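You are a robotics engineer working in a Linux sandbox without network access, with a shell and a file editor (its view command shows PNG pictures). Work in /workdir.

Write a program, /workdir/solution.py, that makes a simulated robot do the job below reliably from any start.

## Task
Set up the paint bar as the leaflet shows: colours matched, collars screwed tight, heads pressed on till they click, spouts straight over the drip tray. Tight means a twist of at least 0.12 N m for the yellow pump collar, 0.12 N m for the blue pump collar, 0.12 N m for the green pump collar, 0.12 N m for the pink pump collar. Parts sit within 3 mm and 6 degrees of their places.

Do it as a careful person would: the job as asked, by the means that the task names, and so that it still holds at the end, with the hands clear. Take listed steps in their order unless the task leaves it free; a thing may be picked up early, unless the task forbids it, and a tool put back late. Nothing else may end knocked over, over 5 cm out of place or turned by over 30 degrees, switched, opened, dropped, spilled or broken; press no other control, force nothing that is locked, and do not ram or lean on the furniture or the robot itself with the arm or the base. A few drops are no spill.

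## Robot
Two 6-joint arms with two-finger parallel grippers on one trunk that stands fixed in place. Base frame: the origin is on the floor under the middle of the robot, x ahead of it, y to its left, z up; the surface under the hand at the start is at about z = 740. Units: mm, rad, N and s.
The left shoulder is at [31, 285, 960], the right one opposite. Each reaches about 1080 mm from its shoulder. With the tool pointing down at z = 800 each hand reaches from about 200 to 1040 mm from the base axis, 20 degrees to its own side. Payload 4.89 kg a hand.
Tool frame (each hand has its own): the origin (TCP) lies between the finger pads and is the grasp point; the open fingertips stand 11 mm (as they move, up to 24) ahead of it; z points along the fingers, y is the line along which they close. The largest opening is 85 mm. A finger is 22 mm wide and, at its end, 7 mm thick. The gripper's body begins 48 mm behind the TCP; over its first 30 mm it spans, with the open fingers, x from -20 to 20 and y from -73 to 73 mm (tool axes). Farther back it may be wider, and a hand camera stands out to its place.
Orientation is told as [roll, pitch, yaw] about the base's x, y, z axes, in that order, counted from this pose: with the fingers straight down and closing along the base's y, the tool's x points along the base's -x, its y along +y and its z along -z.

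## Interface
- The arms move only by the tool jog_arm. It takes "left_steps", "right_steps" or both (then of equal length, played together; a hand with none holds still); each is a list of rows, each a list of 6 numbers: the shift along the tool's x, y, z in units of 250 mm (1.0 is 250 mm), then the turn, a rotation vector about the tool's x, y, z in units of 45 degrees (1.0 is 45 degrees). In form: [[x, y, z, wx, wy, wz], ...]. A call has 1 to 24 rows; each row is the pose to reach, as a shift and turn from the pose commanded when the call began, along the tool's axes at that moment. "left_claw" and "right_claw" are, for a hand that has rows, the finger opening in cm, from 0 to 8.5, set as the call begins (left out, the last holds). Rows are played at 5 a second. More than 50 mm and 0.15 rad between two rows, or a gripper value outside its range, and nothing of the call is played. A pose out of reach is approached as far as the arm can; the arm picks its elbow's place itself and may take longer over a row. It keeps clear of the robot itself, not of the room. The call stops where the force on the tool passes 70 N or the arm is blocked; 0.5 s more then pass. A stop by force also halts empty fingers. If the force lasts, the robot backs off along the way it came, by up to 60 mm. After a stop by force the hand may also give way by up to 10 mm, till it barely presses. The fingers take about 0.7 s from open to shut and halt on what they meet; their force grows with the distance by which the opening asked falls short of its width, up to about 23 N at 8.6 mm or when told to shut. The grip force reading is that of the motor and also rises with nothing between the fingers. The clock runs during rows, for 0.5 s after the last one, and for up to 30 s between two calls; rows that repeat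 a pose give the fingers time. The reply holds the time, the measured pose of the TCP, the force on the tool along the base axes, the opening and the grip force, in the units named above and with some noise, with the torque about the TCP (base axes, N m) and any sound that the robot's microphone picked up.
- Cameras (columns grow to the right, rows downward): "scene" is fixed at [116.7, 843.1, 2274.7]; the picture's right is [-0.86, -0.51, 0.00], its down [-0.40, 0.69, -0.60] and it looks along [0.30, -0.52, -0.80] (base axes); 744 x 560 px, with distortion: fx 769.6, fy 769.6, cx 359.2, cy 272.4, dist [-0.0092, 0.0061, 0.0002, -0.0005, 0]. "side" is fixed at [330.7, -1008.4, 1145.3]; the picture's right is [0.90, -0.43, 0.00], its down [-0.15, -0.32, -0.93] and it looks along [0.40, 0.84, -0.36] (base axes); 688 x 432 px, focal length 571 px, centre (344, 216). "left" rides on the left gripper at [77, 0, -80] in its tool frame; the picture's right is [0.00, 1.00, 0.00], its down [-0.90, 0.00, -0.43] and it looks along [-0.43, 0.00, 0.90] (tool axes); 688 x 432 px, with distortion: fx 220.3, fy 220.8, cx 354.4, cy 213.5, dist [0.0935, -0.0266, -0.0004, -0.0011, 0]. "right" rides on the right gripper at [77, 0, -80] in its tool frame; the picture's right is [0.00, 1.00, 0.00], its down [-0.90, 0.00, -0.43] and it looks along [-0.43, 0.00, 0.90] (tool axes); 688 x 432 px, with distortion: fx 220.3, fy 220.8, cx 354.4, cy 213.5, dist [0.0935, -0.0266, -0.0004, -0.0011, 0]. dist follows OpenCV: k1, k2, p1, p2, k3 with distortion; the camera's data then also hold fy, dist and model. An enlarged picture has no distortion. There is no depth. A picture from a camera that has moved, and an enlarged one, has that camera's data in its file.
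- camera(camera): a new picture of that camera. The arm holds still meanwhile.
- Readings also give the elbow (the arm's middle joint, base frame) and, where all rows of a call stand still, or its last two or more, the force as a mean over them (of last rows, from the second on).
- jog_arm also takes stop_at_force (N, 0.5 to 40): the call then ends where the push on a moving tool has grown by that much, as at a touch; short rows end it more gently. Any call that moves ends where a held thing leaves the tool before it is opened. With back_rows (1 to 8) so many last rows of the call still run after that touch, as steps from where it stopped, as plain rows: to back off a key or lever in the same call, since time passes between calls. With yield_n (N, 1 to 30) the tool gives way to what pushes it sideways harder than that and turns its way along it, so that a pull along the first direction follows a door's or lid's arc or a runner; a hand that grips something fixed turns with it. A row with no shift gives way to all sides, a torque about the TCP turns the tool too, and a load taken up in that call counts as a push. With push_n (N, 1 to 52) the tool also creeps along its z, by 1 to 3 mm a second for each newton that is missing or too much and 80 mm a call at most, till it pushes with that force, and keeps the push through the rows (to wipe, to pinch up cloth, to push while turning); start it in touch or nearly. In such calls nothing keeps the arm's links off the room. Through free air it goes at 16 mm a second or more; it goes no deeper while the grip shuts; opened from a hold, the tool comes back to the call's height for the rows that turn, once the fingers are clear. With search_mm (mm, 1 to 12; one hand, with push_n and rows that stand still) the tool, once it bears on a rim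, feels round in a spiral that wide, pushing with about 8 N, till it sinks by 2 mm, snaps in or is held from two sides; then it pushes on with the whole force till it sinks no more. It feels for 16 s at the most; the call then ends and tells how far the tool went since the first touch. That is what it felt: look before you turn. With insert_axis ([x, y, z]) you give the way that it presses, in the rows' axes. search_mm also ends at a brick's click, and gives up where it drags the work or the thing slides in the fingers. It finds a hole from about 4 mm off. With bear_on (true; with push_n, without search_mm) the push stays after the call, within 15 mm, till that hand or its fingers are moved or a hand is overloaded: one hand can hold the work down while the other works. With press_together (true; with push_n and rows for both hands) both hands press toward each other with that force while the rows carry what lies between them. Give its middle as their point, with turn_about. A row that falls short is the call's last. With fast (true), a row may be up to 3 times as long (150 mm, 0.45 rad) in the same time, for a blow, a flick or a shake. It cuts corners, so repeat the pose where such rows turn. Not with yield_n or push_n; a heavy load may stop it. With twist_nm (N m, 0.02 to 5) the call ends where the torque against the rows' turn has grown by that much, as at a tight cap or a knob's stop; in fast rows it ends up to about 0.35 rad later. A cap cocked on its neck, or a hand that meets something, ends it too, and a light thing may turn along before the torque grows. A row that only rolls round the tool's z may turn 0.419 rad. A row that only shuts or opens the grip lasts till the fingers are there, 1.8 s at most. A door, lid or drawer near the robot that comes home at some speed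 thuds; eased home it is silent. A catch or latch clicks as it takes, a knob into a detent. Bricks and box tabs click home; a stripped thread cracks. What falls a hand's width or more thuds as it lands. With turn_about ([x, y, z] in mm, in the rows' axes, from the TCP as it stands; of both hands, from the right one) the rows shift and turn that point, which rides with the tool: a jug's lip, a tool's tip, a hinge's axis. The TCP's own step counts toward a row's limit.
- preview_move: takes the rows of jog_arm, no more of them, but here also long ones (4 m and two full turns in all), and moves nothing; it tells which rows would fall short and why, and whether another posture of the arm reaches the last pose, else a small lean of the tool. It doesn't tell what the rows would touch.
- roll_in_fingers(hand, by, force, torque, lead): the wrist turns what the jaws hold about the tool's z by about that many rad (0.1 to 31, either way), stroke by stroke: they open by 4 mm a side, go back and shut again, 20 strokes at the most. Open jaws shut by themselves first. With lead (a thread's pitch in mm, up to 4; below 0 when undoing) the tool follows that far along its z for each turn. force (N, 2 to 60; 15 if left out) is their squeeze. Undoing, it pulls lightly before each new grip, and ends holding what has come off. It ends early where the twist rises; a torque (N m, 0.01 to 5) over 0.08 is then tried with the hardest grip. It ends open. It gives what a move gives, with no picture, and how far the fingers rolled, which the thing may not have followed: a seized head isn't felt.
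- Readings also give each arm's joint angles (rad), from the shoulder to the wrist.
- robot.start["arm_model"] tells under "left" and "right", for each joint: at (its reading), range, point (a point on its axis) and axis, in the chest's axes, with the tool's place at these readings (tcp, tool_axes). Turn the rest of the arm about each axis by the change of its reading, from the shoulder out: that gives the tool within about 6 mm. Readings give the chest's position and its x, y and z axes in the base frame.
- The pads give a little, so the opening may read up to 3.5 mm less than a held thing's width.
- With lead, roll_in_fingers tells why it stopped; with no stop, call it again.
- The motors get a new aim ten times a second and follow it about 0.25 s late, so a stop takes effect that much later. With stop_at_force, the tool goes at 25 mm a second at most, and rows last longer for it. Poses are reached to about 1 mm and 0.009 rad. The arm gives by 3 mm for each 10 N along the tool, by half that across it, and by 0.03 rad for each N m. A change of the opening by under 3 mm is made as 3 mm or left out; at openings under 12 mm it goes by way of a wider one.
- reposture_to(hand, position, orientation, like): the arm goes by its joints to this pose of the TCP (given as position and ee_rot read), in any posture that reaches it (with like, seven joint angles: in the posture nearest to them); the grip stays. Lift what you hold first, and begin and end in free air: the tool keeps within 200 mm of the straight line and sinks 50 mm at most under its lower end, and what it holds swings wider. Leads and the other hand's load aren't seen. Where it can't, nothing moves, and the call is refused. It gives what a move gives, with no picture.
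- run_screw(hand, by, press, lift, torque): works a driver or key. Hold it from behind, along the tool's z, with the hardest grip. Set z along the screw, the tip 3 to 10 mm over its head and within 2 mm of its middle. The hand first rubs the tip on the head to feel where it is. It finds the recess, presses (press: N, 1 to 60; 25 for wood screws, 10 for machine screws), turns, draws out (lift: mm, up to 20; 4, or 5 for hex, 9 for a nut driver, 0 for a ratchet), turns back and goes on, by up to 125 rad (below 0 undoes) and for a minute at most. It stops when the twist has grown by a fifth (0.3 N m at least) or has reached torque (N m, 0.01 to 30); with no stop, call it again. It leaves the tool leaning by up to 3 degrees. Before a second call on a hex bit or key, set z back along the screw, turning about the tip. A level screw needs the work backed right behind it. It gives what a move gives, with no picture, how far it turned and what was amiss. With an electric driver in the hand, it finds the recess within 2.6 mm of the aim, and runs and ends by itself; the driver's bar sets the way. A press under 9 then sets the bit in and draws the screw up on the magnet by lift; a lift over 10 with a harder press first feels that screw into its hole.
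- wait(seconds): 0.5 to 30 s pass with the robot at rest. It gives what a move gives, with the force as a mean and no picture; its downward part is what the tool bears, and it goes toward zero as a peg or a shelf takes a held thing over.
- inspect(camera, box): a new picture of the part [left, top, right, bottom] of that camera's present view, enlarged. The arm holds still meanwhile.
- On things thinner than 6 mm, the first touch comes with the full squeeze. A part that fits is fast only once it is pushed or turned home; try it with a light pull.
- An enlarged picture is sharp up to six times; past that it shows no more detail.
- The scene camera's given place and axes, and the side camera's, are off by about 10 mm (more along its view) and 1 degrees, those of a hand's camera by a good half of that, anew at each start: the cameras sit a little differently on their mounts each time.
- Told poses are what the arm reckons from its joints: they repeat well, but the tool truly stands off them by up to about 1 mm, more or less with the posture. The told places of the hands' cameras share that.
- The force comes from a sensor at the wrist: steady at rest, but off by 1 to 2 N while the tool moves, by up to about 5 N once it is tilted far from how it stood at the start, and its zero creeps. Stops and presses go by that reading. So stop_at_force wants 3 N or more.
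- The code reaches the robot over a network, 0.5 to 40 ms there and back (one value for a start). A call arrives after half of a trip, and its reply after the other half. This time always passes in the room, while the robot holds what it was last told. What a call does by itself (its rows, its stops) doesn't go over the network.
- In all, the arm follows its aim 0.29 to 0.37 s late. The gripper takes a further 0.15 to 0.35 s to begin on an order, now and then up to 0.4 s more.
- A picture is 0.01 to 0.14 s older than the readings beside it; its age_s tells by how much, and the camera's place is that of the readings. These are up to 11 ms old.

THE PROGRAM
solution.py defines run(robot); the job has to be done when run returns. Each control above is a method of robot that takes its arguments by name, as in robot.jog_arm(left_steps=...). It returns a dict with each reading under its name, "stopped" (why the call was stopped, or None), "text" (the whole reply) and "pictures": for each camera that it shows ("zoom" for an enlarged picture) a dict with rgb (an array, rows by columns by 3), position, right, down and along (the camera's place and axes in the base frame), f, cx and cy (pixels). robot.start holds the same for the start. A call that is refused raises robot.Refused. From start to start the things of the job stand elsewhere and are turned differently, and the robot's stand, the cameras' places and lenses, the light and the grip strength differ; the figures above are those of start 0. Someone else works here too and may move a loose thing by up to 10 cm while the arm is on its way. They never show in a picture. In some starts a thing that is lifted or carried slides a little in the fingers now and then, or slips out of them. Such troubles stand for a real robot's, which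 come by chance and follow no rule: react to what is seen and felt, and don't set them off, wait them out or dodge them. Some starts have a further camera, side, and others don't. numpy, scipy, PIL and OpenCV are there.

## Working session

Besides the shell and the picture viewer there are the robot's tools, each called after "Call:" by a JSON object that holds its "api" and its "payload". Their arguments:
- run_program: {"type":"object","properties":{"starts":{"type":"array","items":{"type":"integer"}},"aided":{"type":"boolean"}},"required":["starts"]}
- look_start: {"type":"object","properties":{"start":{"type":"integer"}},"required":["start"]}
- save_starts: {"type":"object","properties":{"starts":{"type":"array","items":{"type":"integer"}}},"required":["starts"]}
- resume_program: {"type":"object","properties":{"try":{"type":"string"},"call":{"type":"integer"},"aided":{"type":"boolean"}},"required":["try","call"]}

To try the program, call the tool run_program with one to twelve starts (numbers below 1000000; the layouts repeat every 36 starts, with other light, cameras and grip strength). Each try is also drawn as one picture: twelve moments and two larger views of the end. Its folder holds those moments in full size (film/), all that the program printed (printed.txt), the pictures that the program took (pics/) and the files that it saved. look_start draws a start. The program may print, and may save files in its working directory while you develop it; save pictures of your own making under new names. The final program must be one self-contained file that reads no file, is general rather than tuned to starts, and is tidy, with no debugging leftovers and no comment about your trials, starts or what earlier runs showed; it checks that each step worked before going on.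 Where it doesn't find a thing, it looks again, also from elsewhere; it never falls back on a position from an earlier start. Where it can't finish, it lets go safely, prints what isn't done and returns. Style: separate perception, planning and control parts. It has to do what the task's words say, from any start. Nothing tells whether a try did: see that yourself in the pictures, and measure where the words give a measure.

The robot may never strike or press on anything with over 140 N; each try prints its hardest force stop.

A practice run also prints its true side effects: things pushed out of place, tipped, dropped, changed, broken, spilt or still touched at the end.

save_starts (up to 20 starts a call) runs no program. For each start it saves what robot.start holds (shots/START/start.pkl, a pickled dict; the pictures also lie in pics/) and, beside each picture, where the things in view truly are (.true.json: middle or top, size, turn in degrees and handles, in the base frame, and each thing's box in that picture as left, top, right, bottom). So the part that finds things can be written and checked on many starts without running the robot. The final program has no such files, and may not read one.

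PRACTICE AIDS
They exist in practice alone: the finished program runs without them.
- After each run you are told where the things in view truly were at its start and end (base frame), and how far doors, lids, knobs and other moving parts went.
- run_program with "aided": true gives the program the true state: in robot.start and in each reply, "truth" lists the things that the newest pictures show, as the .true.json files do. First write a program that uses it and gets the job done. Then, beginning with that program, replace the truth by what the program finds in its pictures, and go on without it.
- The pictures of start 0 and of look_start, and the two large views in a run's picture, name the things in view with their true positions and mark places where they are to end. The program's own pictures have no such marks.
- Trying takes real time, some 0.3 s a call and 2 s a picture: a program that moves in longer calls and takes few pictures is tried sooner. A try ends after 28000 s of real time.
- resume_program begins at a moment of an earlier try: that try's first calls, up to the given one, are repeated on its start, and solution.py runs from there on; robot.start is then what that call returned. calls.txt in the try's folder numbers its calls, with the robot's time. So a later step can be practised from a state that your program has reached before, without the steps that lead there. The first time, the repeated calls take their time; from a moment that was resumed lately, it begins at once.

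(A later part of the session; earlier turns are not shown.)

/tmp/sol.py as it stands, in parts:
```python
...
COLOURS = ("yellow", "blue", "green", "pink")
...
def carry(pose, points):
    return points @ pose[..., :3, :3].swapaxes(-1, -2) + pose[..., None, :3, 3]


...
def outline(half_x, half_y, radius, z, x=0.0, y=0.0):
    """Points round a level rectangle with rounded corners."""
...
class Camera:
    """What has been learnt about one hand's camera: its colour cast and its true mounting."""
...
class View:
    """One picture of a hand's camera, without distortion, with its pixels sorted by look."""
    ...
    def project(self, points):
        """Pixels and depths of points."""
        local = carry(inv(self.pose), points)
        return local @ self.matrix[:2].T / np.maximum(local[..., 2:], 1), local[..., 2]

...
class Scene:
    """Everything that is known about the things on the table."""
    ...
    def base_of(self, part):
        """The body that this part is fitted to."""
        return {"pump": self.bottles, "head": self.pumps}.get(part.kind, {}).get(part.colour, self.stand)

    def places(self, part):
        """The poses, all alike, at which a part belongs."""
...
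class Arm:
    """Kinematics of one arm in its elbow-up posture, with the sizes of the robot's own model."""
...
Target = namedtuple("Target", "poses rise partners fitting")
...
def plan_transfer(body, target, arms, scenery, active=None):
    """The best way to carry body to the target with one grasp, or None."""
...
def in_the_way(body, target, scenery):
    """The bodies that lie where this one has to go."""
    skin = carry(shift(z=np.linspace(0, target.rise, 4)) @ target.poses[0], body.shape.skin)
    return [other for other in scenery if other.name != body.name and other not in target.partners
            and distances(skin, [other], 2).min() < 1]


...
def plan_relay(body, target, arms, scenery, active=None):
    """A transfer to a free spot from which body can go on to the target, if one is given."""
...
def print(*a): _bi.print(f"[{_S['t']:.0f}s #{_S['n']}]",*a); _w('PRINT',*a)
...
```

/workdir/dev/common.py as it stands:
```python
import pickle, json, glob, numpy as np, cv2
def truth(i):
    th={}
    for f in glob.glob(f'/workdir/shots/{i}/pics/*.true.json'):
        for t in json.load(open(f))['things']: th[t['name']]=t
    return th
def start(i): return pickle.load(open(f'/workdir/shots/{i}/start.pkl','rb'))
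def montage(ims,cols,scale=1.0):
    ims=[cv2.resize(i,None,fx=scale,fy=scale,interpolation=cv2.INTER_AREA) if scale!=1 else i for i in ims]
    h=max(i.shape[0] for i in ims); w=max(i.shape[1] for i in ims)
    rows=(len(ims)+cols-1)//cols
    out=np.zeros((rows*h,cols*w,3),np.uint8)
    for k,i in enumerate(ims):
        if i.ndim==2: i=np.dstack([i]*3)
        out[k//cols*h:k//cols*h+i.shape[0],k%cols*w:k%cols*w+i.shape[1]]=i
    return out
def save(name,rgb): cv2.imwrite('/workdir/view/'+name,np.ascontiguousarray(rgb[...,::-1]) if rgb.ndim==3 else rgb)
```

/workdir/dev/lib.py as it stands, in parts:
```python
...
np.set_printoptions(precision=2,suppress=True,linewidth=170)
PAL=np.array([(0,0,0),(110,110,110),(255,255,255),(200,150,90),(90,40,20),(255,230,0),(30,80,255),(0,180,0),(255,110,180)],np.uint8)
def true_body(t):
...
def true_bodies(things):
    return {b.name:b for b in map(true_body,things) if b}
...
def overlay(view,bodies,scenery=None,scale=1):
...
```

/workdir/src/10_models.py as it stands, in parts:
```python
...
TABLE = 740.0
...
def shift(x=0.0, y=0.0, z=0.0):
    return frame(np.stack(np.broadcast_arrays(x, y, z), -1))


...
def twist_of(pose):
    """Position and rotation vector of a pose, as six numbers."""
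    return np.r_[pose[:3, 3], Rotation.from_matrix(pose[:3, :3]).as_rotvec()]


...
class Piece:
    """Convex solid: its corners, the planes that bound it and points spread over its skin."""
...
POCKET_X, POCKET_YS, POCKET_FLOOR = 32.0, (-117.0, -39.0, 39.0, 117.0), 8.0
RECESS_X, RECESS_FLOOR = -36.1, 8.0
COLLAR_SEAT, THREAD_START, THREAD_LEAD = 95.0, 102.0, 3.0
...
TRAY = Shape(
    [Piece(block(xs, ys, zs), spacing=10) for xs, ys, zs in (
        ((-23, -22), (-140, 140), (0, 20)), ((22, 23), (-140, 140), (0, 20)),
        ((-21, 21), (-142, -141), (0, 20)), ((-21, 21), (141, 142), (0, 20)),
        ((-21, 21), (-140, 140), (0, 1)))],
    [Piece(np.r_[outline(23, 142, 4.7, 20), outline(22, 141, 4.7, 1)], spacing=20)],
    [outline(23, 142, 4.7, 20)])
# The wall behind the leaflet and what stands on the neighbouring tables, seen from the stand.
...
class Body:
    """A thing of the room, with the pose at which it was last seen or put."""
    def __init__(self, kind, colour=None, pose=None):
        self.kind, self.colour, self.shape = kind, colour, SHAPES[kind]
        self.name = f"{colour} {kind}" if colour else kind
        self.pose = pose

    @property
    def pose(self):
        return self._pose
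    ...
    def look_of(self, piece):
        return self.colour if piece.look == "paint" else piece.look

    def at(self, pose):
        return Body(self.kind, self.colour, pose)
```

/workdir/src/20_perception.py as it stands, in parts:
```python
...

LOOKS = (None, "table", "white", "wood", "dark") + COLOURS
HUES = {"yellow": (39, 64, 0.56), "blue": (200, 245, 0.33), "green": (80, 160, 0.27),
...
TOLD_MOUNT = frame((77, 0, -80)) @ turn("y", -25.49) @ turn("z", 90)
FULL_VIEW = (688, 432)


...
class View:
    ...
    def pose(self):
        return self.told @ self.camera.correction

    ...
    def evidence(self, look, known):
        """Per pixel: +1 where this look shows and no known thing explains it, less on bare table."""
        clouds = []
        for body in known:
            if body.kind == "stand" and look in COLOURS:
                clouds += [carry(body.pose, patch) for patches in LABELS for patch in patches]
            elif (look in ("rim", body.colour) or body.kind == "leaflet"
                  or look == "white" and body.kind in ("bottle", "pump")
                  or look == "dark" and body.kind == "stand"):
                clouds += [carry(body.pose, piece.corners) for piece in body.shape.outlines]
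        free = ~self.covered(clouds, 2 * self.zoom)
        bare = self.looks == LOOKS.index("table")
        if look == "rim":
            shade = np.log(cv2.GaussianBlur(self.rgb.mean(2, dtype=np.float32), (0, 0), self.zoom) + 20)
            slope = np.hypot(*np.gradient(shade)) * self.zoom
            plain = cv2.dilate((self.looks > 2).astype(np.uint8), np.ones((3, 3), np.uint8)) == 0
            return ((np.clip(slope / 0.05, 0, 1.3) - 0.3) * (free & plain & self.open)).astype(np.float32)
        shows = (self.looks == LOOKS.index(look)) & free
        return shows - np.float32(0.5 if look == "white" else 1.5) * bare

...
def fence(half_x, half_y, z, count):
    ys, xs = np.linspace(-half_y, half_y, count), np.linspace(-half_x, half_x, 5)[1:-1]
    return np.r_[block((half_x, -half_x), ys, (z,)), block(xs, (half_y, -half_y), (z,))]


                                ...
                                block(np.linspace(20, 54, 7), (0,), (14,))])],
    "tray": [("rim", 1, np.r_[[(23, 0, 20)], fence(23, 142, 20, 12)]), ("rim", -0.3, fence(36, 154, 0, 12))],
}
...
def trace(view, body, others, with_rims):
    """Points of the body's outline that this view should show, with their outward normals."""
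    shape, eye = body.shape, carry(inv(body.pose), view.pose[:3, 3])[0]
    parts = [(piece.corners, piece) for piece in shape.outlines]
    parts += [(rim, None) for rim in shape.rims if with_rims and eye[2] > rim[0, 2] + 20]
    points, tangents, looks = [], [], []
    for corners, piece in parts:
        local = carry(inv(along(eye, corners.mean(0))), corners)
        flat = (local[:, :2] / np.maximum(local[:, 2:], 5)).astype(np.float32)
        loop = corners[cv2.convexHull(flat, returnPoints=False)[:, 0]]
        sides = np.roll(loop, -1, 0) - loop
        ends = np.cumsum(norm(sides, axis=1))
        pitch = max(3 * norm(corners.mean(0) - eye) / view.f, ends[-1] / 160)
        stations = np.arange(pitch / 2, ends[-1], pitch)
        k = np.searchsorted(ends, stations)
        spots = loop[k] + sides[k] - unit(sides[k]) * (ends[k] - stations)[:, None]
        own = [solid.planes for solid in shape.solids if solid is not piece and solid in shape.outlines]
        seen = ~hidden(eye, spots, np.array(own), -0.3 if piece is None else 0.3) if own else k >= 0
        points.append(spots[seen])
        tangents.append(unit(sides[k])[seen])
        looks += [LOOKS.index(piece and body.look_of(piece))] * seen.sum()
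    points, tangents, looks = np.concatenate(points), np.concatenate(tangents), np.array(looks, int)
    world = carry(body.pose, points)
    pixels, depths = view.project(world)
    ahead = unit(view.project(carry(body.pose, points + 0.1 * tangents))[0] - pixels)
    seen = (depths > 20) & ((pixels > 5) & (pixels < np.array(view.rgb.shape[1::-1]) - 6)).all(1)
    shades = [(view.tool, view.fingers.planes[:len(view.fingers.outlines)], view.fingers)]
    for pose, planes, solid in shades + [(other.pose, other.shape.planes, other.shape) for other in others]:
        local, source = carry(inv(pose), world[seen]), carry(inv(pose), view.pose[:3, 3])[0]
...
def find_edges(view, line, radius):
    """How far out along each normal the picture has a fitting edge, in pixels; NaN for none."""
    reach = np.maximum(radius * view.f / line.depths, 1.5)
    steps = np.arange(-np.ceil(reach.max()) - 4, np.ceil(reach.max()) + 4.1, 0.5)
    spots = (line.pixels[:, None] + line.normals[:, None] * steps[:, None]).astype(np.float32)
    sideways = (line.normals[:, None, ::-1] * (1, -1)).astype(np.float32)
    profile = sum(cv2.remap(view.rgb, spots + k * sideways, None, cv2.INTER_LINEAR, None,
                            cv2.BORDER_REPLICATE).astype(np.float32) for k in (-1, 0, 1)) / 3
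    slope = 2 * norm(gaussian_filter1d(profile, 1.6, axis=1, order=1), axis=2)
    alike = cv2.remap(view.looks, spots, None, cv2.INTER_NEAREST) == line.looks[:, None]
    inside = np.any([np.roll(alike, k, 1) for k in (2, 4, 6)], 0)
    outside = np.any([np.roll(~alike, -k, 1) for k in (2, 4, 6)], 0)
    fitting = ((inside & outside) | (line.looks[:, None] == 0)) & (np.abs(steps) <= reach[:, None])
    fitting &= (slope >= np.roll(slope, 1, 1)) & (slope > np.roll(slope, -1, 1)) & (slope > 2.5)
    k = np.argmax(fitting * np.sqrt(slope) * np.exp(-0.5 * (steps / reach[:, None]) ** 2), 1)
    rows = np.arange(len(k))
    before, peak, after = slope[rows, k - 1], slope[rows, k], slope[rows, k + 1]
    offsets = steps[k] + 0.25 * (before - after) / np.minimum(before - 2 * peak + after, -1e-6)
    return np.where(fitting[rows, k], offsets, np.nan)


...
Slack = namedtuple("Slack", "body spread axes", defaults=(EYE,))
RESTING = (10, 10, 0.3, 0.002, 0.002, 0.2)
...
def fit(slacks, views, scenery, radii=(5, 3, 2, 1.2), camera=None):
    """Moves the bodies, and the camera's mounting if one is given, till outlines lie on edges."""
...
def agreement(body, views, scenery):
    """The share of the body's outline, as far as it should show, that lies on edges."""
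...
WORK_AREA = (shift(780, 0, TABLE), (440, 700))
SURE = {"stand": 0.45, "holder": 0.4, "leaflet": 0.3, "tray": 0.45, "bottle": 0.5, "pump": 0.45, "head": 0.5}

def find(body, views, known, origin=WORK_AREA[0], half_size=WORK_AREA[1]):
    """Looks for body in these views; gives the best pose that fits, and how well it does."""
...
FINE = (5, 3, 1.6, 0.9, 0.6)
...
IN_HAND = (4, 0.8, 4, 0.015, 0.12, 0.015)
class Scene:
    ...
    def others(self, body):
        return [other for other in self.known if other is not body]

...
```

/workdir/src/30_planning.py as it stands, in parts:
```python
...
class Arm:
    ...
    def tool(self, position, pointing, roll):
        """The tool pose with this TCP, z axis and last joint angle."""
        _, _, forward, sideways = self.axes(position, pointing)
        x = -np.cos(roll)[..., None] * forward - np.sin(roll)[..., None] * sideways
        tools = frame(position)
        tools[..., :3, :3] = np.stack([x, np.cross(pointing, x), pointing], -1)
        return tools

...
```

```bash
cd /workdir && cat >> dev/lib.py <<'EOF'
class Log:
    def __init__(s,run):
        s.L=pickle.load(open(f'/workdir/runs/{run}/log.pkl','rb')); s.cams={}
        for l in s.L:
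            l['pic']['rgb']=cv2.imdecode(l['pic']['rgb'],1)
            if l['hand'] not in s.cams: s.cams[l['hand']]=Camera(l['pic'])
        s.final={l['hand']:l['correction'] for l in s.L}
    def view(s,i,final=True):
        l=s.L[i]; c=s.cams[l['hand']]; c.correction=s.final[l['hand']] if final else l['correction']
        return View(c,l['pic'],l['tool'],l['gap'])
    def scene(s,i):
        sc=Scene()
        for b in [sc.stand,sc.room,sc.leaflet,sc.holder]+sc.parts: b.pose=s.L[i]['poses'].get(b.name)
        sc.pockets={c:3-k for k,c in enumerate(COLOURS)}
        sc.by={b.name:b for b in [sc.stand,sc.room,sc.leaflet,sc.holder]+sc.parts}
        return sc
    def truth(s,i): return true_bodies(s.L[i]['truth'])
def arms_of(i): s=start(i%36); return [Arm(h,s) for h in('left','right')]
EOF
cat > dev/t1.py <<'EOF'
exec(open('/workdir/dev/lib.py').read())
G=Log('009_start3'); sc=G.scene(31); arms=arms_of(3)
for c in COLOURS:
    p=sc.pumps[c]; t=Target(sc.places(p),100,(sc.stand,sc.base_of(p)),True)
    print(c,[b.name for b in in_the_way(p,t,sc.known)]); t0=time.time()
    pl=plan_transfer(p,t,arms,sc.known); print(pl and pl.cost,time.time()-t0)
    pl=plan_relay(p,t,arms,sc.known); print(pl and pl.cost,time.time()-t0)
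G=Log('009_start25'); v=G.view(19); T=G.truth(19)
G2=Log('009_start3')
save(montage([overlay(v,[T['blue bottle'],T['stand']]),PAL[v.looks],G2.view(31).rgb,G2.view(32).rgb],2),'t1') if 0 else None
import inspect; print(inspect.getsource(montage),inspect.getsource(save))
EOF
python dev/t1.py
```

```text
yellow []
None 0.4602046012878418
None 30.310001611709595
blue []
None 0.47783493995666504
None 32.309733152389526
green []
None 0.2659785747528076
None 30.056297302246094
pink []
None 0.13034629821777344
None 24.55559492111206
def montage(ims,cols,scale=1.0):
    ims=[cv2.resize(i,None,fx=scale,fy=scale,interpolation=cv2.INTER_AREA) if scale!=1 else i for i in ims]
    h=max(i.shape[0] for i in ims); w=max(i.shape[1] for i in ims)
    rows=(len(ims)+cols-1)//cols
    out=np.zeros((rows*h,cols*w,3),np.uint8)
    for k,i in enumerate(ims):
        if i.ndim==2: i=np.dstack([i]*3)
        out[k//cols*h:k//cols*h+i.shape[0],k%cols*w:k%cols*w+i.shape[1]]=i
    return out
 def save(name,rgb): cv2.imwrite('/workdir/view/'+name,np.ascontiguousarray(rgb[...,::-1]) if rgb.ndim==3 else rgb)
```

```bash
cd /workdir && cat > dev/t1.py <<'EOF'
exec(open('/workdir/dev/lib.py').read())
G=Log('009_start25'); v=G.view(19); T=G.truth(19)
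G2=Log('009_start3')
ims=[overlay(v,[T['blue bottle'],T['stand']]),PAL[v.looks]]
for i in (31,32,33,35):
    T=G2.truth(i); ims.append(overlay(G2.view(i),[T['tray']]))
save('t1.png',montage(ims,2))
EOF
python dev/t1.py
```

```text
(no output)
```

View /workdir/view/t1.png

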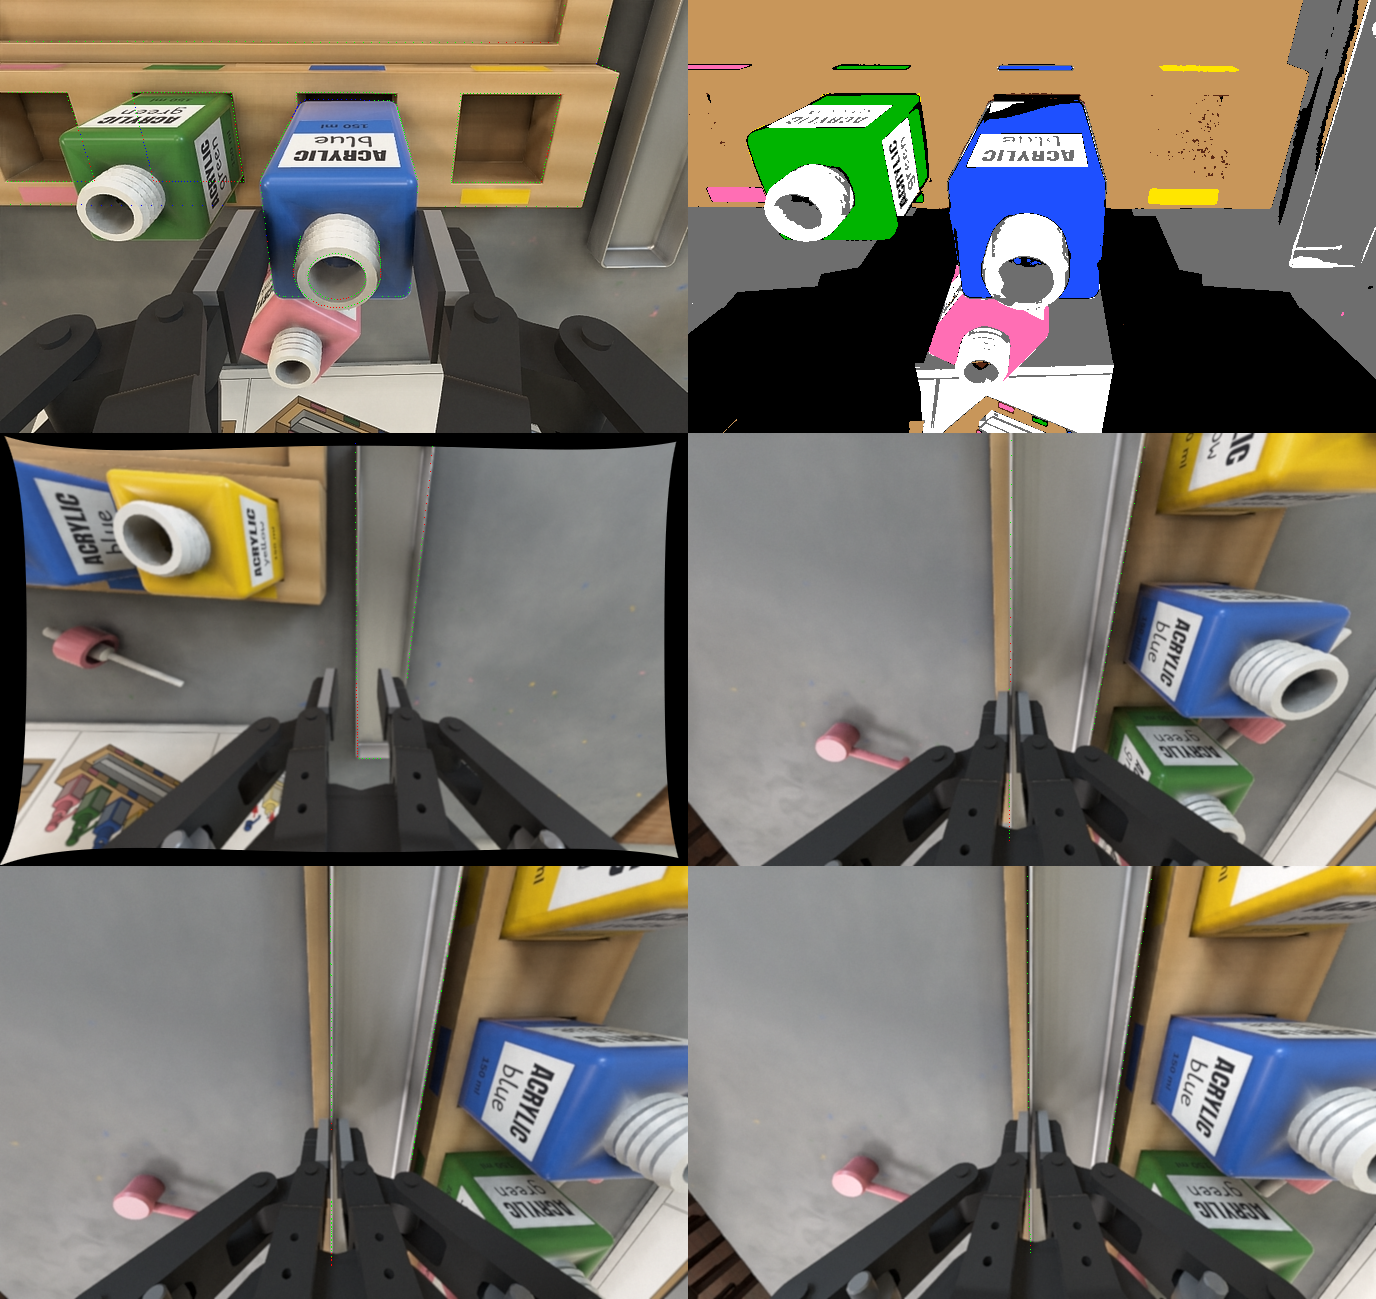

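```bash
cd /workdir && cat > solution.py <<'EOF'
import numpy as np
def run(robot):
    def step(row,tag,n=1):
        r=robot.jog_arm(left_steps=[list(np.array(row)/([250]*3+[45]*3))]*n)
        print(tag,r['left_position'],np.round(np.degrees(r['left_ee_rot']),2).tolist())
    for k in range(5): step([-20,20,30,0,0,0],'big')
    for k in range(14): step([0.2,0,0,0,0,0],'x')
    for k in range(14): step([0,0.2,0,0,0,0],'y')
    for k in range(8): step([0,0,0,0,0,0.15],'yaw')
    for k in range(6): step([0,0,3*(-1)**k,0,0,0],'z')
    for k in range(4): step([0,0,0,0,0,0],'0',3)
EOF
```

```text
(no output)
```

Call:
{"api": "run_program", "payload": {"starts": [3], "aided": true}}

```text
start 3: the program ran to its end; ended at 46 s after 51 calls; force stops 0; side effects: none; picture: runs/010_start3/film.png
truly, at the start (base frame, mm): drip tray middle [814.0, 176.0, 750.0], turned 4.0 degrees; square yellow bottle middle [849.0, 410.0, 789.0], turned 154.0 degrees; square blue bottle middle [653.0, 353.0, 789.0], turned -71.0 degrees; square green bottle middle [773.0, 290.0, 789.0], turned -94.0 degrees; square pink bottle middle [904.0, 275.0, 789.0], turned -149.0 degrees; yellow pump collar middle [770.0, -240.0, 756.0], turned -64.0 degrees; yellow pump head middle [660.0, -556.0, 750.0], turned 49.0 degrees; blue pump collar middle [609.0, -508.0, 756.0], turned -179.0 degrees; blue pump head middle [705.0, -319.0, 750.0], turned -94.0 degrees; green pump collar middle [602.0, -316.0, 756.0], turned 113.0 degrees; green pump head middle [611.0, -407.0, 750.0], turned -119.0 degrees; pink pump collar middle [845.0, -58.0, 756.0], turned -26.0 degrees; pink pump head middle [529.0, -118.0, 750.0], turned 64.0 degrees; paint bar stand middle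 [709.0, -40.0, 758.0], turned -90.0 degrees; pump holder middle [799.0, -375.0, 780.0], turned -90.0 degrees
truly, at the end (base frame, mm): drip tray middle [814.0, 176.0, 750.0], turned 4.0 degrees; square yellow bottle middle [849.0, 410.0, 789.0], turned 154.0 degrees; square blue bottle middle [653.0, 353.0, 789.0], turned -71.0 degrees; square green bottle middle [773.0, 290.0, 789.0], turned -94.0 degrees; square pink bottle middle [904.0, 275.0, 789.0], turned -149.0 degrees; yellow pump collar middle [770.0, -240.0, 756.0], turned -64.0 degrees; yellow pump head middle [660.0, -556.0, 750.0], turned 49.0 degrees; blue pump collar middle [609.0, -508.0, 756.0], turned -179.0 degrees; blue pump head middle [705.0, -319.0, 750.0], turned -94.0 degrees; green pump collar middle [602.0, -316.0, 756.0], turned 113.0 degrees; green pump head middle [611.0, -407.0, 750.0], turned -119.0 degrees; pink pump collar middle [845.0, -58.0, 756.0], turned -26.0 degrees; pink pump head middle [529.0, -118.0, 750.0], turned 64.0 degrees; paint bar stand middle [709.0, -40.0, 758.0], turned -90.0 degrees; pump holder middle [799.0, -375.0, 780.0], turned -90.0 degrees
big [617.5, 136.0, 1029.0] [0.0, 0.0, 0.0]
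big [637.7, 155.9, 999.4] [-0.11, 0.11, 0.0]
big [657.5, 175.8, 969.1] [-0.11, 0.11, 0.0]
big [678.1, 195.2, 939.6] [0.0, 0.11, 0.0]
big [697.8, 215.3, 909.2] [0.0, 0.11, 0.0]
x [697.8, 215.3, 909.1] [0.0, 0.0, 0.0]
x [697.9, 215.3, 909.1] [0.0, 0.0, 0.0]
x [697.9, 215.3, 909.1] [0.0, 0.0, 0.0]
x [697.0, 216.1, 909.2] [0.0, 0.0, 0.0]
x [697.0, 216.0, 909.0] [0.0, 0.0, 0.0]
x [697.0, 216.0, 909.1] [0.0, 0.0, 0.0]
x [697.0, 216.0, 909.1] [0.0, 0.0, 0.0]
x [697.0, 216.0, 909.1] [0.0, 0.0, 0.0]
x [696.9, 216.0, 909.0] [0.0, 0.0, 0.0]
x [695.9, 215.4, 908.8] [0.0, 0.0, 0.0]
x [695.9, 215.4, 908.8] [0.0, 0.0, 0.0]
x [695.9, 215.4, 908.8] [0.0, 0.0, 0.0]
x [695.4, 216.3, 908.8] [0.0, 0.0, 0.0]
x [695.4, 216.2, 908.8] [0.0, 0.0, 0.0]
y [695.4, 216.2, 908.8] [0.0, 0.0, 0.0]
y [695.3, 216.2, 908.8] [0.0, 0.0, 0.0]
y [695.4, 216.2, 908.8] [0.0, 0.0, 0.0]
y [695.4, 216.2, 908.8] [0.0, 0.0, 0.0]
y [695.0, 217.0, 909.1] [0.0, 0.0, 0.0]
y [695.0, 217.0, 909.1] [0.0, 0.0, 0.0]
y [695.0, 217.0, 909.1] [0.0, 0.0, 0.0]
y [695.0, 217.0, 909.1] [0.0, 0.0, 0.0]
y [695.0, 217.0, 909.1] [0.0, 0.0, 0.0]
y [695.0, 217.0, 909.1] [0.0, 0.0, 0.0]
y [694.7, 217.9, 909.0] [0.0, 0.0, 0.0]
y [694.7, 217.9, 909.0] [0.0, 0.0, 0.0]
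y [694.7, 217.9, 909.0] [0.0, 0.0, 0.0]
y [695.4, 218.3, 908.9] [0.0, 0.0, 0.0]
yaw [695.4, 218.2, 909.0] [0.0, 0.0, 0.0]
yaw [695.4, 218.2, 909.0] [0.0, 0.0, 0.0]
yaw [695.4, 218.2, 909.0] [0.0, 0.0, -0.52]
yaw [695.4, 218.2, 909.0] [0.0, 0.0, -0.52]
yaw [695.4, 218.2, 909.0] [0.0, 0.0, -0.52]
yaw [695.4, 218.2, 909.0] [0.0, 0.0, -0.97]
yaw [695.4, 218.2, 909.0] [0.0, 0.0, -0.97]
yaw [695.4, 218.2, 909.0] [0.0, 0.0, -0.97]
z [695.7, 218.3, 905.9] [0.0, 0.0, -0.97]
z [695.4, 218.2, 908.9] [0.0, 0.0, -0.97]
z [695.8, 218.2, 906.1] [0.0, 0.0, -0.97]
z [695.6, 218.2, 909.1] [0.0, 0.0, -0.97]
z [695.4, 218.4, 906.1] [0.0, 0.0, -0.97]
z [695.1, 219.0, 908.9] [0.0, 0.0, -0.97]
0 [695.1, 219.0, 908.8] [0.0, 0.0, -0.97]
0 [695.1, 219.0, 908.8] [0.0, 0.0, -0.97]
0 [695.1, 219.0, 908.8] [0.0, 0.0, -0.97]
0 [695.1, 219.0, 908.8] [0.0, 0.0, -0.97]
```

```bash
cd /workdir && grep -n "tray" runs/009_start{17,25}/trace.txt | grep -E "locate|confirm|in_hand|mispl" | cut -c1-200 && cat > dev/t1.py <<'EOF'
exec(open('/workdir/dev/lib.py').read())
G=Log('009_start25'); ims=[]
for i in range(len(G.L)):
    T=G.truth(i); v=G.view(i)
    if 'tray' not in T: continue
    for e in (142,-142):
        px,d=v.project(carry(T['tray'].pose,np.array([[0,e,15.]])))
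        x,y=px[0]
        if d[0]>20 and 30<x<660 and 30<y<400 and v.open[int(y),int(x)]: ims.append((v.f/d[0],i,x,y))
ims.sort(reverse=True); print([(round(a,2),i) for a,i,_,_ in ims[:8]]); out=[]
for s,i,x,y in ims[:6]:
    v=G.view(i); k=8/s; M=np.array([[k,0,230-k*x],[0,k,200-k*y]])
    im=cv2.warpAffine(v.rgb,M,(460,400),flags=cv2.INTER_CUBIC)
    for p in v.project(carry(G.truth(i)['tray'].pose,np.r_[outline(23,142,4.7,20)[::3],outline(22,141,4.7,0)[::6]]))[0]:
        cv2.circle(im,tuple((M@np.r_[p,1]).round().astype(int)),2,(255,0,0),-1)
    out.append(im)
save('t1.png',montage(out,3))
EOF
python dev/t1.py
```

```text
runs/009_start17/trace.txt:44:  41.1 # 25  locate tray True q=0.73 [796.2 142.3 740.5]/[-0.1 -0.2 -9.9] est-true [0.2 0.3 0.5] true [796.0, 142.0, 750.0] yaw -100.0 tilt 0
runs/009_start17/trace.txt:197: 205.4 #119   confirm tray True q=0.95 [795.3 141.3 740.9]/[ 0.1 -0.2 -9.8] est-true [-0.7 -0.7  0.9] true [796.0, 142.0, 750.0] yaw -100.0 tilt 0
runs/009_start17/trace.txt:209: 220.9 #127    in_hand tray q=0.91 [ 1.9  2.5 -0.3]/[ 3.3 -0.2 -0.1] d [1.8 0.5 0.9] est-true [ 2.2  1.6 -1.4] true [621.0, 11.0, 795.0] yaw 90.0 tilt 1
runs/009_start17/trace.txt:219: 227.1 #134    in_hand tray q=0.93 [-2.2 -0.6 -0.5]/[-0.4  0.4 -0.3] d [-1.8 -0.4 -0.7] est-true [ 2.   0.2 -0.2] true [621.0, 9.0, 770.0] yaw 90.0 tilt 3
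runs/009_start17/trace.txt:230: 234.3 #142    in_hand tray q=0.89 [-2.3 -0.7  0.5]/[-0.6  1.7  0.1] d [-1.3 -0.4  0.2] est-true [ 1.9 -1.3 -0.3] true [622.0, 11.0, 770.0] yaw 90.0 tilt 3
runs/009_start17/trace.txt:243: 249.0 #151  confirm tray True q=0.87 [623.9   5.6 750.6]/[  1.2   0.6 179.7] est-true [ 0.1 -3.3  1.6] true [624.0, 9.0, 759.0] yaw 90.0 tilt 0
runs/009_start17/trace.txt:244: 249.0 #151  misplacement tray [6.6 0.9]
runs/009_start17/trace.txt:254: 258.7 #157  locate tray False q=0.39 [623.9   5.6 750.6]/[  1.2   0.6 179.7] est-true [ 0.1 -3.3  1.6] true [624.0, 9.0, 759.0] yaw 90.0 tilt 0
runs/009_start17/trace.txt:258: 265.6 #160  locate tray False q=0.39 [623.9   5.6 750.6]/[  1.2   0.6 179.7] est-true [ 0.1 -3.3  1.6] true [624.0, 9.0, 759.0] yaw 90.0 tilt 0
runs/009_start17/trace.txt:262: 270.2 #162  locate tray False q=0.43 [623.9   5.6 750.6]/[  1.2   0.6 179.7] est-true [ 0.1 -3.3  1.6] true [624.0, 9.0, 759.0] yaw 90.0 tilt 0
runs/009_start17/trace.txt:267: 277.1 #165  locate tray False q=0.43 [623.9   5.6 750.6]/[  1.2   0.6 179.7] est-true [ 0.1 -3.3  1.6] true [624.0, 9.0, 759.0] yaw 90.0 tilt 0
runs/009_start17/trace.txt:271: 284.4 #168  locate tray True q=0.48 [1022.8  521.9  754. ]/[-0.3 -0.8 -0.3] est-true [398.7 513.    5. ] true [624.0, 9.0, 759.0] yaw 90.0 tilt 0
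runs/009_start25/trace.txt:44:  42.4 # 25  locate tray True q=0.76 [792.  327.2 740.4]/[  0.1   0.1 -89. ] est-true [2.  0.2 0.4] true [790.0, 327.0, 750.0] yaw 1.0 tilt 0
runs/009_start25/trace.txt:245: 247.3 #147   confirm tray True q=0.94 [789.7 328.  741.2]/[ -0.    0.  -88.9] est-true [-0.3  1.   1.2] true [790.0, 327.0, 750.0] yaw 1.0 tilt 0
runs/009_start25/trace.txt:256: 261.3 #155    in_hand tray q=0.85 [-0.1  2.7  3.1]/[4.2 0.  0.1] d [-0.   0.2  1.4] est-true [ 0.5 -1.1 -0.2] true [772.0, 110.0, 795.0] yaw 90.0 tilt 1
runs/009_start25/trace.txt:266: 267.8 #162    in_hand tray q=0.85 [-0.  -3.1  1.1]/[-3.9  0.1  0.1] d [ 0.1 -0.6  2.5] est-true [ 1.2 -0.7 -2.5] true [772.0, 111.0, 770.0] yaw 90.0 tilt 5
runs/009_start25/trace.txt:277: 275.5 #170    in_hand tray q=0.83 [-1.1 -0.2  0.7]/[-0.2  1.4  0.5] d [ 0.  -0.1  0.8] est-true [ 2.1 -0.6 -3.3] true [771.0, 110.0, 772.0] yaw 90.0 tilt 1
runs/009_start25/trace.txt:289: 284.3 #178  confirm tray True q=0.93 [772.7 111.2 746.7]/[ 0.4  1.7 -0.1] est-true [ 1.   1.1 -2.4] true [772.0, 110.0, 759.0] yaw 90.0 tilt 0
runs/009_start25/trace.txt:290: 284.3 #178  misplacement tray [2.  2.1]
[(np.float64(1.73), 25), (np.float64(1.57), 24), (np.float64(1.55), 19), (np.float64(1.17), 32), (np.float64(1.11), 23), (np.float64(0.98), 18), (np.float64(0.93), 36), (np.float64(0.91), 40)]
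```

View /workdir/view/t1.png

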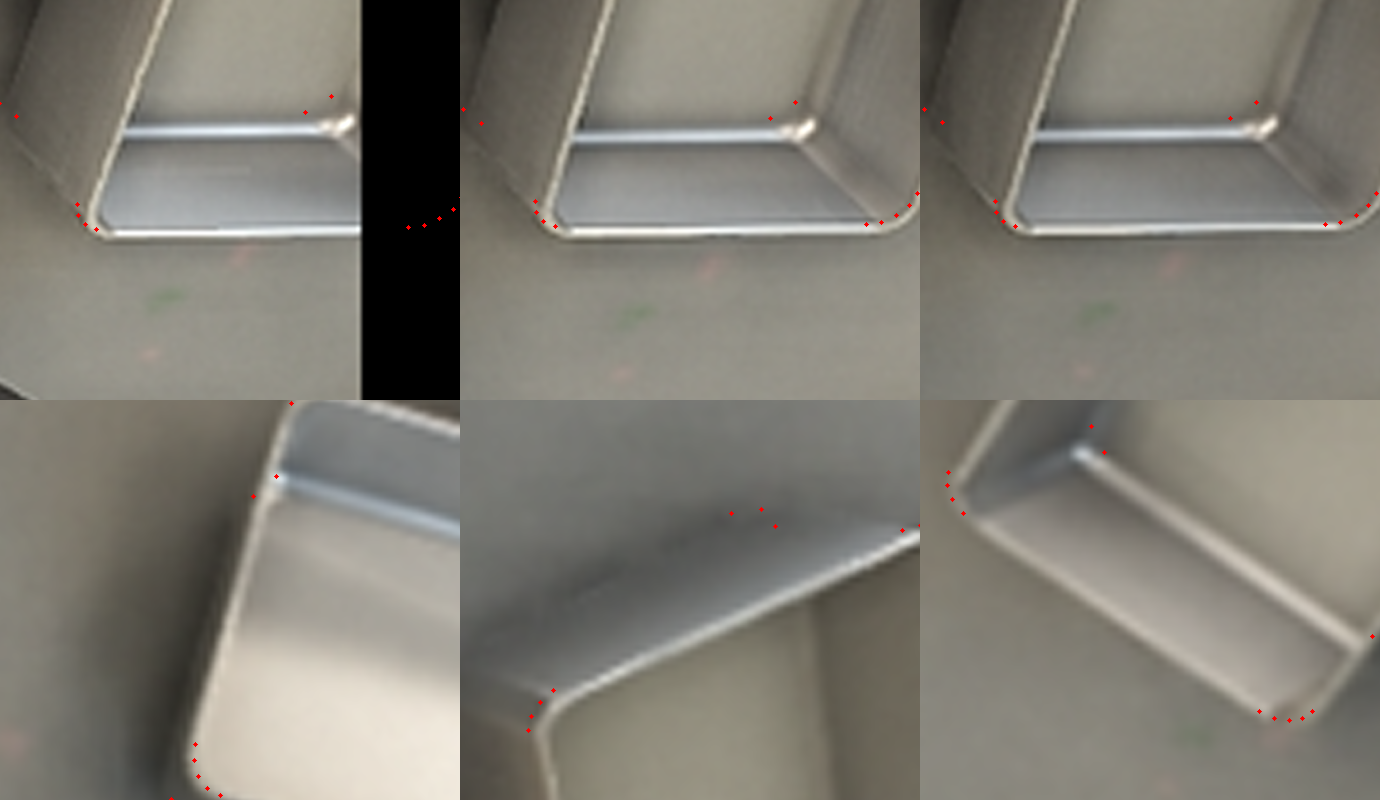

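```bash
cd /workdir && python - <<'EOF'
import re
p='src/20_perception.py'; s=open(p).read()
s=s.replace('''LOOKS = (None, "table", "white", "wood", "dark") + COLOURS''','''LOOKS = (None, "shiny", "table", "white", "wood", "dark") + COLOURS''')
s=s.replace('''FULL_VIEW = (688, 432)
''','')
s=s.replace('''    parts += [(rim, None) for rim in shape.rims if with_rims and eye[2] > rim[0, 2] + 20]
''','''    parts += [(rim, None) for rim in shape.rims if with_rims and eye[2] > rim[0, 2] + 20]
    if body.kind == "tray":
        parts = [(shape.rims[0], None)]
''')
s=s.replace('''        looks += [LOOKS.index(piece and body.look_of(piece))] * seen.sum()''','''        looks += [LOOKS.index(body.look_of(piece))] * seen.sum()''')
s=s.replace('''    alike = cv2.remap(view.looks, spots, None, cv2.INTER_NEAREST) == line.looks[:, None]
''','''    shiny = line.looks == LOOKS.index("shiny")
    width = max(1.6, 1.4 * view.f / line.depths.mean())
    slope[shiny] = -2 * width ** 2 * gaussian_filter1d(profile[shiny].mean(2), width, axis=1, order=2)
    alike = cv2.remap(view.looks, spots, None, cv2.INTER_NEAREST) == line.looks[:, None]
''')
s=s.replace('''((inside & outside) | (line.looks[:, None] == 0))''','''((inside & outside) | (shiny | (line.looks == 0))[:, None])''')
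s=s.replace('''fitting * np.sqrt(slope) *''','''fitting * np.sqrt(np.abs(slope)) *''')
s=s.replace('''(self.looks > 2).astype''','''(self.looks > 3).astype''')
open(p,'w').write(s)
p='src/10_models.py'; s=open(p).read()
s=s.replace('''        return self.colour if piece.look == "paint" else piece.look
''','''        """The look of one of its pieces, or of its rims if none is given."""
        if piece is None:
            return "shiny" if self.kind == "tray" else None
        return self.colour if piece.look == "paint" else piece.look
''')
open(p,'w').write(s)
p='dev/lib.py'; s=open(p).read()
s=s.replace("PAL=np.array([(0,0,0),","PAL=np.array([(0,0,0),(0,0,0),")
open(p,'w').write(s)
EOF
cat > dev/t2.py <<'EOF'
exec(open('/workdir/dev/lib.py').read())
data=[]
for r in ('009_start3','009_start17','009_start25'):
    G=Log(r); sc=G.scene(14); data.append(([G.view(i) for i in range(2,14)],sc,G.truth(14)['tray']))
for hx,hy,z in ((22,141,20),(22,142,20),(22.5,141.5,20),(22,141,19),(22,142,19),(22.5,142,19),(22,141.5,19.5)):
    TRAY.rims=[outline(hx,hy,4,z)]; o=[]
    for V,sc,T in data:
        b=T.at(T.pose@shift(1,2,0)); fit([Slack(b,RESTING)],V,sc.known)
        res=[]
        for v in V:
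            line=trace(v,b,sc.others(sc.tray),True)
            if len(line.points):
                off=find_edges(v,line,2.5)*line.depths/v.f; e=np.abs(line.points[:,1])>hy-.2
                res+=list(zip(off,e))
        res=np.array(res); o.append(f"{twist_of(inv(T.pose)@b.pose)[:3]} q={agreement(b,V,sc.known):.2f} side {np.nanmedian(res[res[:,1]==0,0]):.2f} end {np.nanmedian(res[res[:,1]==1,0]):.2f}")
    print(hx,hy,z,' | '.join(o))
EOF
python dev/t2.py
```

```text
22 141 20 [-0.11  1.12 -0.1 ] q=0.83 side -0.08 end -0.17 | [ 0.11 -0.28 -0.01] q=0.74 side -0.09 end -0.03 | [-0.26 -0.42 -0.01] q=0.70 side 0.08 end 0.54
22 142 20 [-0.11  0.18 -0.09] q=0.80 side -0.07 end -0.31 | [ 0.11 -0.82  0.01] q=0.73 side -0.10 end -0.37 | [-0.27 -0.44 -0.18] q=0.70 side 0.08 end -0.38
22.5 141.5 20 [-0.06  0.82 -0.4 ] q=0.78 side -0.49 end -0.41 | [ 0.33 -0.56 -0.21] q=0.74 side -0.46 end -0.29 | [-0.13 -0.5  -0.13] q=0.70 side -0.39 end 0.00
22 141 19 [-0.08  1.04  0.55] q=0.82 side -0.00 end -0.07 | [ 0.38 -0.49  0.41] q=0.74 side -0.05 end 0.07 | [-0.28 -0.35  0.59] q=0.70 side 0.10 end 0.67
22 142 19 [-0.08  0.21  0.5 ] q=0.79 side -0.00 end -0.40 | [ 0.39 -0.75  0.41] q=0.73 side -0.04 end -0.57 | [-0.28 -0.5   0.42] q=0.71 side 0.08 end -0.20
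22.5 142 19 [-0.05  0.27  0.16] q=0.75 side -0.41 end -0.55 | [ 0.58 -0.63  0.16] q=0.74 side -0.42 end -0.50 | [-0.11 -0.53  0.29] q=0.70 side -0.35 end -0.20
22 141.5 19.5 [-0.09  0.78  0.16] q=0.83 side -0.03 end -0.44 | [ 0.25 -0.6   0.2 ] q=0.74 side -0.07 end -0.20 | [-0.27 -0.5   0.22] q=0.70 side 0.09 end 0.05
```

```bash
cd /workdir && python - <<'EOF'
def edit(p,pairs):
    s=open(p).read()
    for a,b in pairs:
        assert s.count(a)==1,(p,a,s.count(a))
        s=s.replace(a,b)
    open(p,'w').write(s)
open('dev/ed.py','w').write('''def edit(p,*pairs):
    p='/workdir/'+p; s=open(p).read()
    for a,b in zip(pairs[::2],pairs[1::2]):
        assert s.count(a)==1,(p,a,s.count(a))
        s=s.replace(a,b)
    open(p,'w').write(s)
def between(p,a,b,new):
    """replace from the start of a up to (not including) b"""
    p='/workdir/'+p; s=open(p).read(); assert s.count(a)==1,(a,s.count(a))
    i=s.index(a); j=s.index(b,i+len(a)) if b else len(s)
    open(p,'w').write(s[:i]+new+s[j:])
M,P,L,C,J='src/10_models.py','src/20_perception.py','src/30_planning.py','src/40_control.py','src/50_job.py'
''')
exec(open('dev/ed.py').read())
edit(M,'''        ((-23, -22), (-140, 140), (0, 20)), ((22, 23), (-140, 140), (0, 20)),
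        ((-21, 21), (-142, -141), (0, 20)), ((-21, 21), (141, 142), (0, 20)),
        ((-21, 21), (-140, 140), (0, 1)))],
    [Piece(np.r_[outline(23, 142, 4.7, 20), outline(22, 141, 4.7, 1)], spacing=20)],
    [outline(23, 142, 4.7, 20)])''','''        ((-23, -21), (-140, 140), (0, 20)), ((21, 23), (-140, 140), (0, 20)),
        ((-21, 21), (-142, -140), (0, 20)), ((-21, 21), (140, 142), (0, 20)),
        ((-21, 21), (-140, 140), (0, 2)))],
    outlines=[], rims=[outline(22, 141.4, 4, 20)])''',
'RECESS_X, RECESS_FLOOR = -36.1, 8.0','RECESS_X, RECESS_FLOOR = -36.1, 8.7',
'''        self.pose = pose

    @property''','''        self.pose = pose
        self.failed_grasps = []

    @property''')
edit(P,'''    parts += [(rim, None) for rim in shape.rims if with_rims and eye[2] > rim[0, 2] + 20]
    if body.kind == "tray":
        parts = [(shape.rims[0], None)]
''','''    parts += [(rim, None) for rim in shape.rims if not parts or with_rims and eye[2] > rim[0, 2] + 20]
''',
'''            elif (look in ("rim", body.colour) or body.kind == "leaflet"
''','''            elif (look == body.colour or body.kind == "leaflet" or look == "shiny" and body.kind != "stand"
''',
'''        if look == "rim":
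            shade = np.log(cv2.GaussianBlur(self.rgb.mean(2, dtype=np.float32), (0, 0), self.zoom) + 20)
            slope = np.hypot(*np.gradient(shade)) * self.zoom
            plain = cv2.dilate((self.looks > 3).astype(np.uint8), np.ones((3, 3), np.uint8)) == 0
            return ((np.clip(slope / 0.05, 0, 1.3) - 0.3) * (free & plain & self.open)).astype(np.float32)
''','''        if look == "shiny":
            shade = np.log(cv2.GaussianBlur(self.rgb.min(2).astype(np.float32), (0, 0), 0.7 * self.zoom) + 20)
            kernel = np.ones((2 * int(2.5 * self.zoom) + 1,) * 2, np.uint8)
            ridge = cv2.morphologyEx(shade, cv2.MORPH_TOPHAT, kernel) * (self.looks <= LOOKS.index("white"))
            ridge = cv2.dilate(ridge * self.open, np.ones((2 * int(self.zoom) + 1,) * 2, np.uint8))
            return ((np.clip(ridge / 0.12, 0, 1.3) - 0.3) * (free & self.open)).astype(np.float32)
''',
'''"tray": [("rim", 1, np.r_[[(23, 0, 20)], fence(23, 142, 20, 12)]), ("rim", -0.3, fence(36, 154, 0, 12))],''',
'''"tray": [("shiny", 1, np.r_[[(22, 0, 20)], fence(22, 141, 20, 12)]), ("shiny", -0.3, fence(36, 154, 0, 12))],''',
'''"tray": 0.45''','''"tray": 0.55''')
EOF
cat > dev/t2.py <<'EOF'
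exec(open('/workdir/dev/lib.py').read())
for r in ('009_start3','009_start17','009_start25'):
    G=Log(r); sc=G.scene(14); V=[G.view(i) for i in range(0,14)]
    for W,T,s in ((V,G.truth(14)['tray'],sc),)+tuple(([G.view(len(G.L)-k) for k in ks],G.truth(len(G.L)-1)['tray'],G.scene(len(G.L)-1)) for ks in ((1,),(1,2))):
        t0=time.time(); p,q=find(s.tray,W,s.known)
        print(r,len(W),p is not None and twist_of(inv(T.pose)@p)[:3],round(q,2),round(time.time()-t0,1))
    t0=time.time(); p,q=find(Body('tray'),V,[b for b in sc.known if b is not sc.tray],shift(780,-400,TABLE),(440,300)); print('  false',round(q,2))
G=Log('009_start25')
for i in (19,20):
    v=G.view(i); sc=G.scene(i); b=sc.by[G.L[i]['load'][0]]; held=G.L[i]['load'][1]; T=G.truth(i)[b.name]
    for d in (0,10,20,30,40):
        t0=time.time(); trial=b.at(shift(z=-d)@v.tool@held); fit([Slack(trial,IN_HAND,v.tool)],[v],sc.known,(8,)+FINE)
        print(i,d,round(agreement(trial,[v],sc.known),2),trial.pose[:3,3]-T.pose[:3,3],round(time.time()-t0,2))
EOF
python dev/t2.py; grep -rn "gap\b.* [0-3]\.[0-9]" runs/00[5-7]*/printed.txt | head -5
```

```text
009_start3 14 [-0.09  0.9  -0.27] 0.8 0.6
009_start3 1 [ 41.49  -0.74 -12.99] 0.82 0.1
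009_start3 2 [ 0.86 -0.59 -1.81] 0.87 0.3
  false 0.08
009_start17 14 [ 0.13 -0.52  0.04] 0.73 0.7
009_start17 1 [-36.89   9.21  -9.  ] 0.64 0.2
009_start17 2 [ 0.81 -0.35 -0.92] 0.84 0.3
  false 0.22
009_start25 14 [-0.22 -0.51 -0.03] 0.68 1.3
009_start25 1 [ 0.19 10.43 -8.98] 0.76 0.1
009_start25 2 [ 0.13  9.96 -9.32] 0.81 0.1
  false 0.15
19 0 0.39 [-5.18 -0.17 17.38] 0.04
19 10 0.39 [ 2.74  1.54 18.2 ] 0.04
19 20 0.79 [0.32 0.27 0.51] 0.04
19 30 0.79 [0.32 0.26 0.49] 0.04
19 40 0.48 [  4.97   1.25 -14.99] 0.04
20 0 0.44 [ 4.38  0.34 18.61] 0.05
20 10 0.44 [ 4.2   0.01 17.81] 0.04
20 20 0.91 [ 9.97 -6.62  0.63] 0.04
20 30 0.91 [ 9.97 -6.61  0.62] 0.04
20 40 0.5 [ 16.52  -9.21 -15.16] 0.04
runs/005_start0/printed.txt:1:above t 1.9 [496.5, 175.4, 900.1] [0.002, -0.004, 0.475] err [-0.5  0.4  0.1] [ 4. -3.  4.] F [0.8, 0.2, 0.4] T [-0.03, 0.11, 0.0] gap 70.4 0.0  
runs/005_start0/printed.txt:2:down t 3.2 [497.2, 175.2, 814.0] [0.002, -0.004, 0.475] err [0.2 0.2 0. ] [ 4. -3.  4.] F [-0.2, 0.4, 0.4] T [-0.07, -0.05, -0.02] gap 70.4 0.1  
runs/005_start0/printed.txt:10:search t 31.9 [742.6, -156.0, 821.9] [-0.002, -0.003, 0.0] err [0. 0. 0.] [0. 0. 0.] F [-0.1, -0.13, 5.24] T [-0.08, 0.15, -0.01] gap 46.1 22.9  ['the left tool went since the first touch: [0.3, 1.1, -0.2]']
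runs/005_start0/printed.txt:14:open t 35.7 [742.6, -156.1, 821.9] [0.0, -0.003, 0.0] err [ 0.  -0.1  0. ] [0. 0. 0.] F [0.4, 0.74, 0.4] T [-0.05, 0.07, -0.02] gap 55.7 0.1  
runs/005_start0/printed.txt:16:up t 37.2 [741.3, -157.4, 929.9] [0.0, -0.005, 0.0] err [ 0.3 -0.4 -0.1] [ 0. -2.  0.] F [0.4, 0.4, -0.1] T [-0.06, 0.07, -0.04] gap 55.7 0.0  
```

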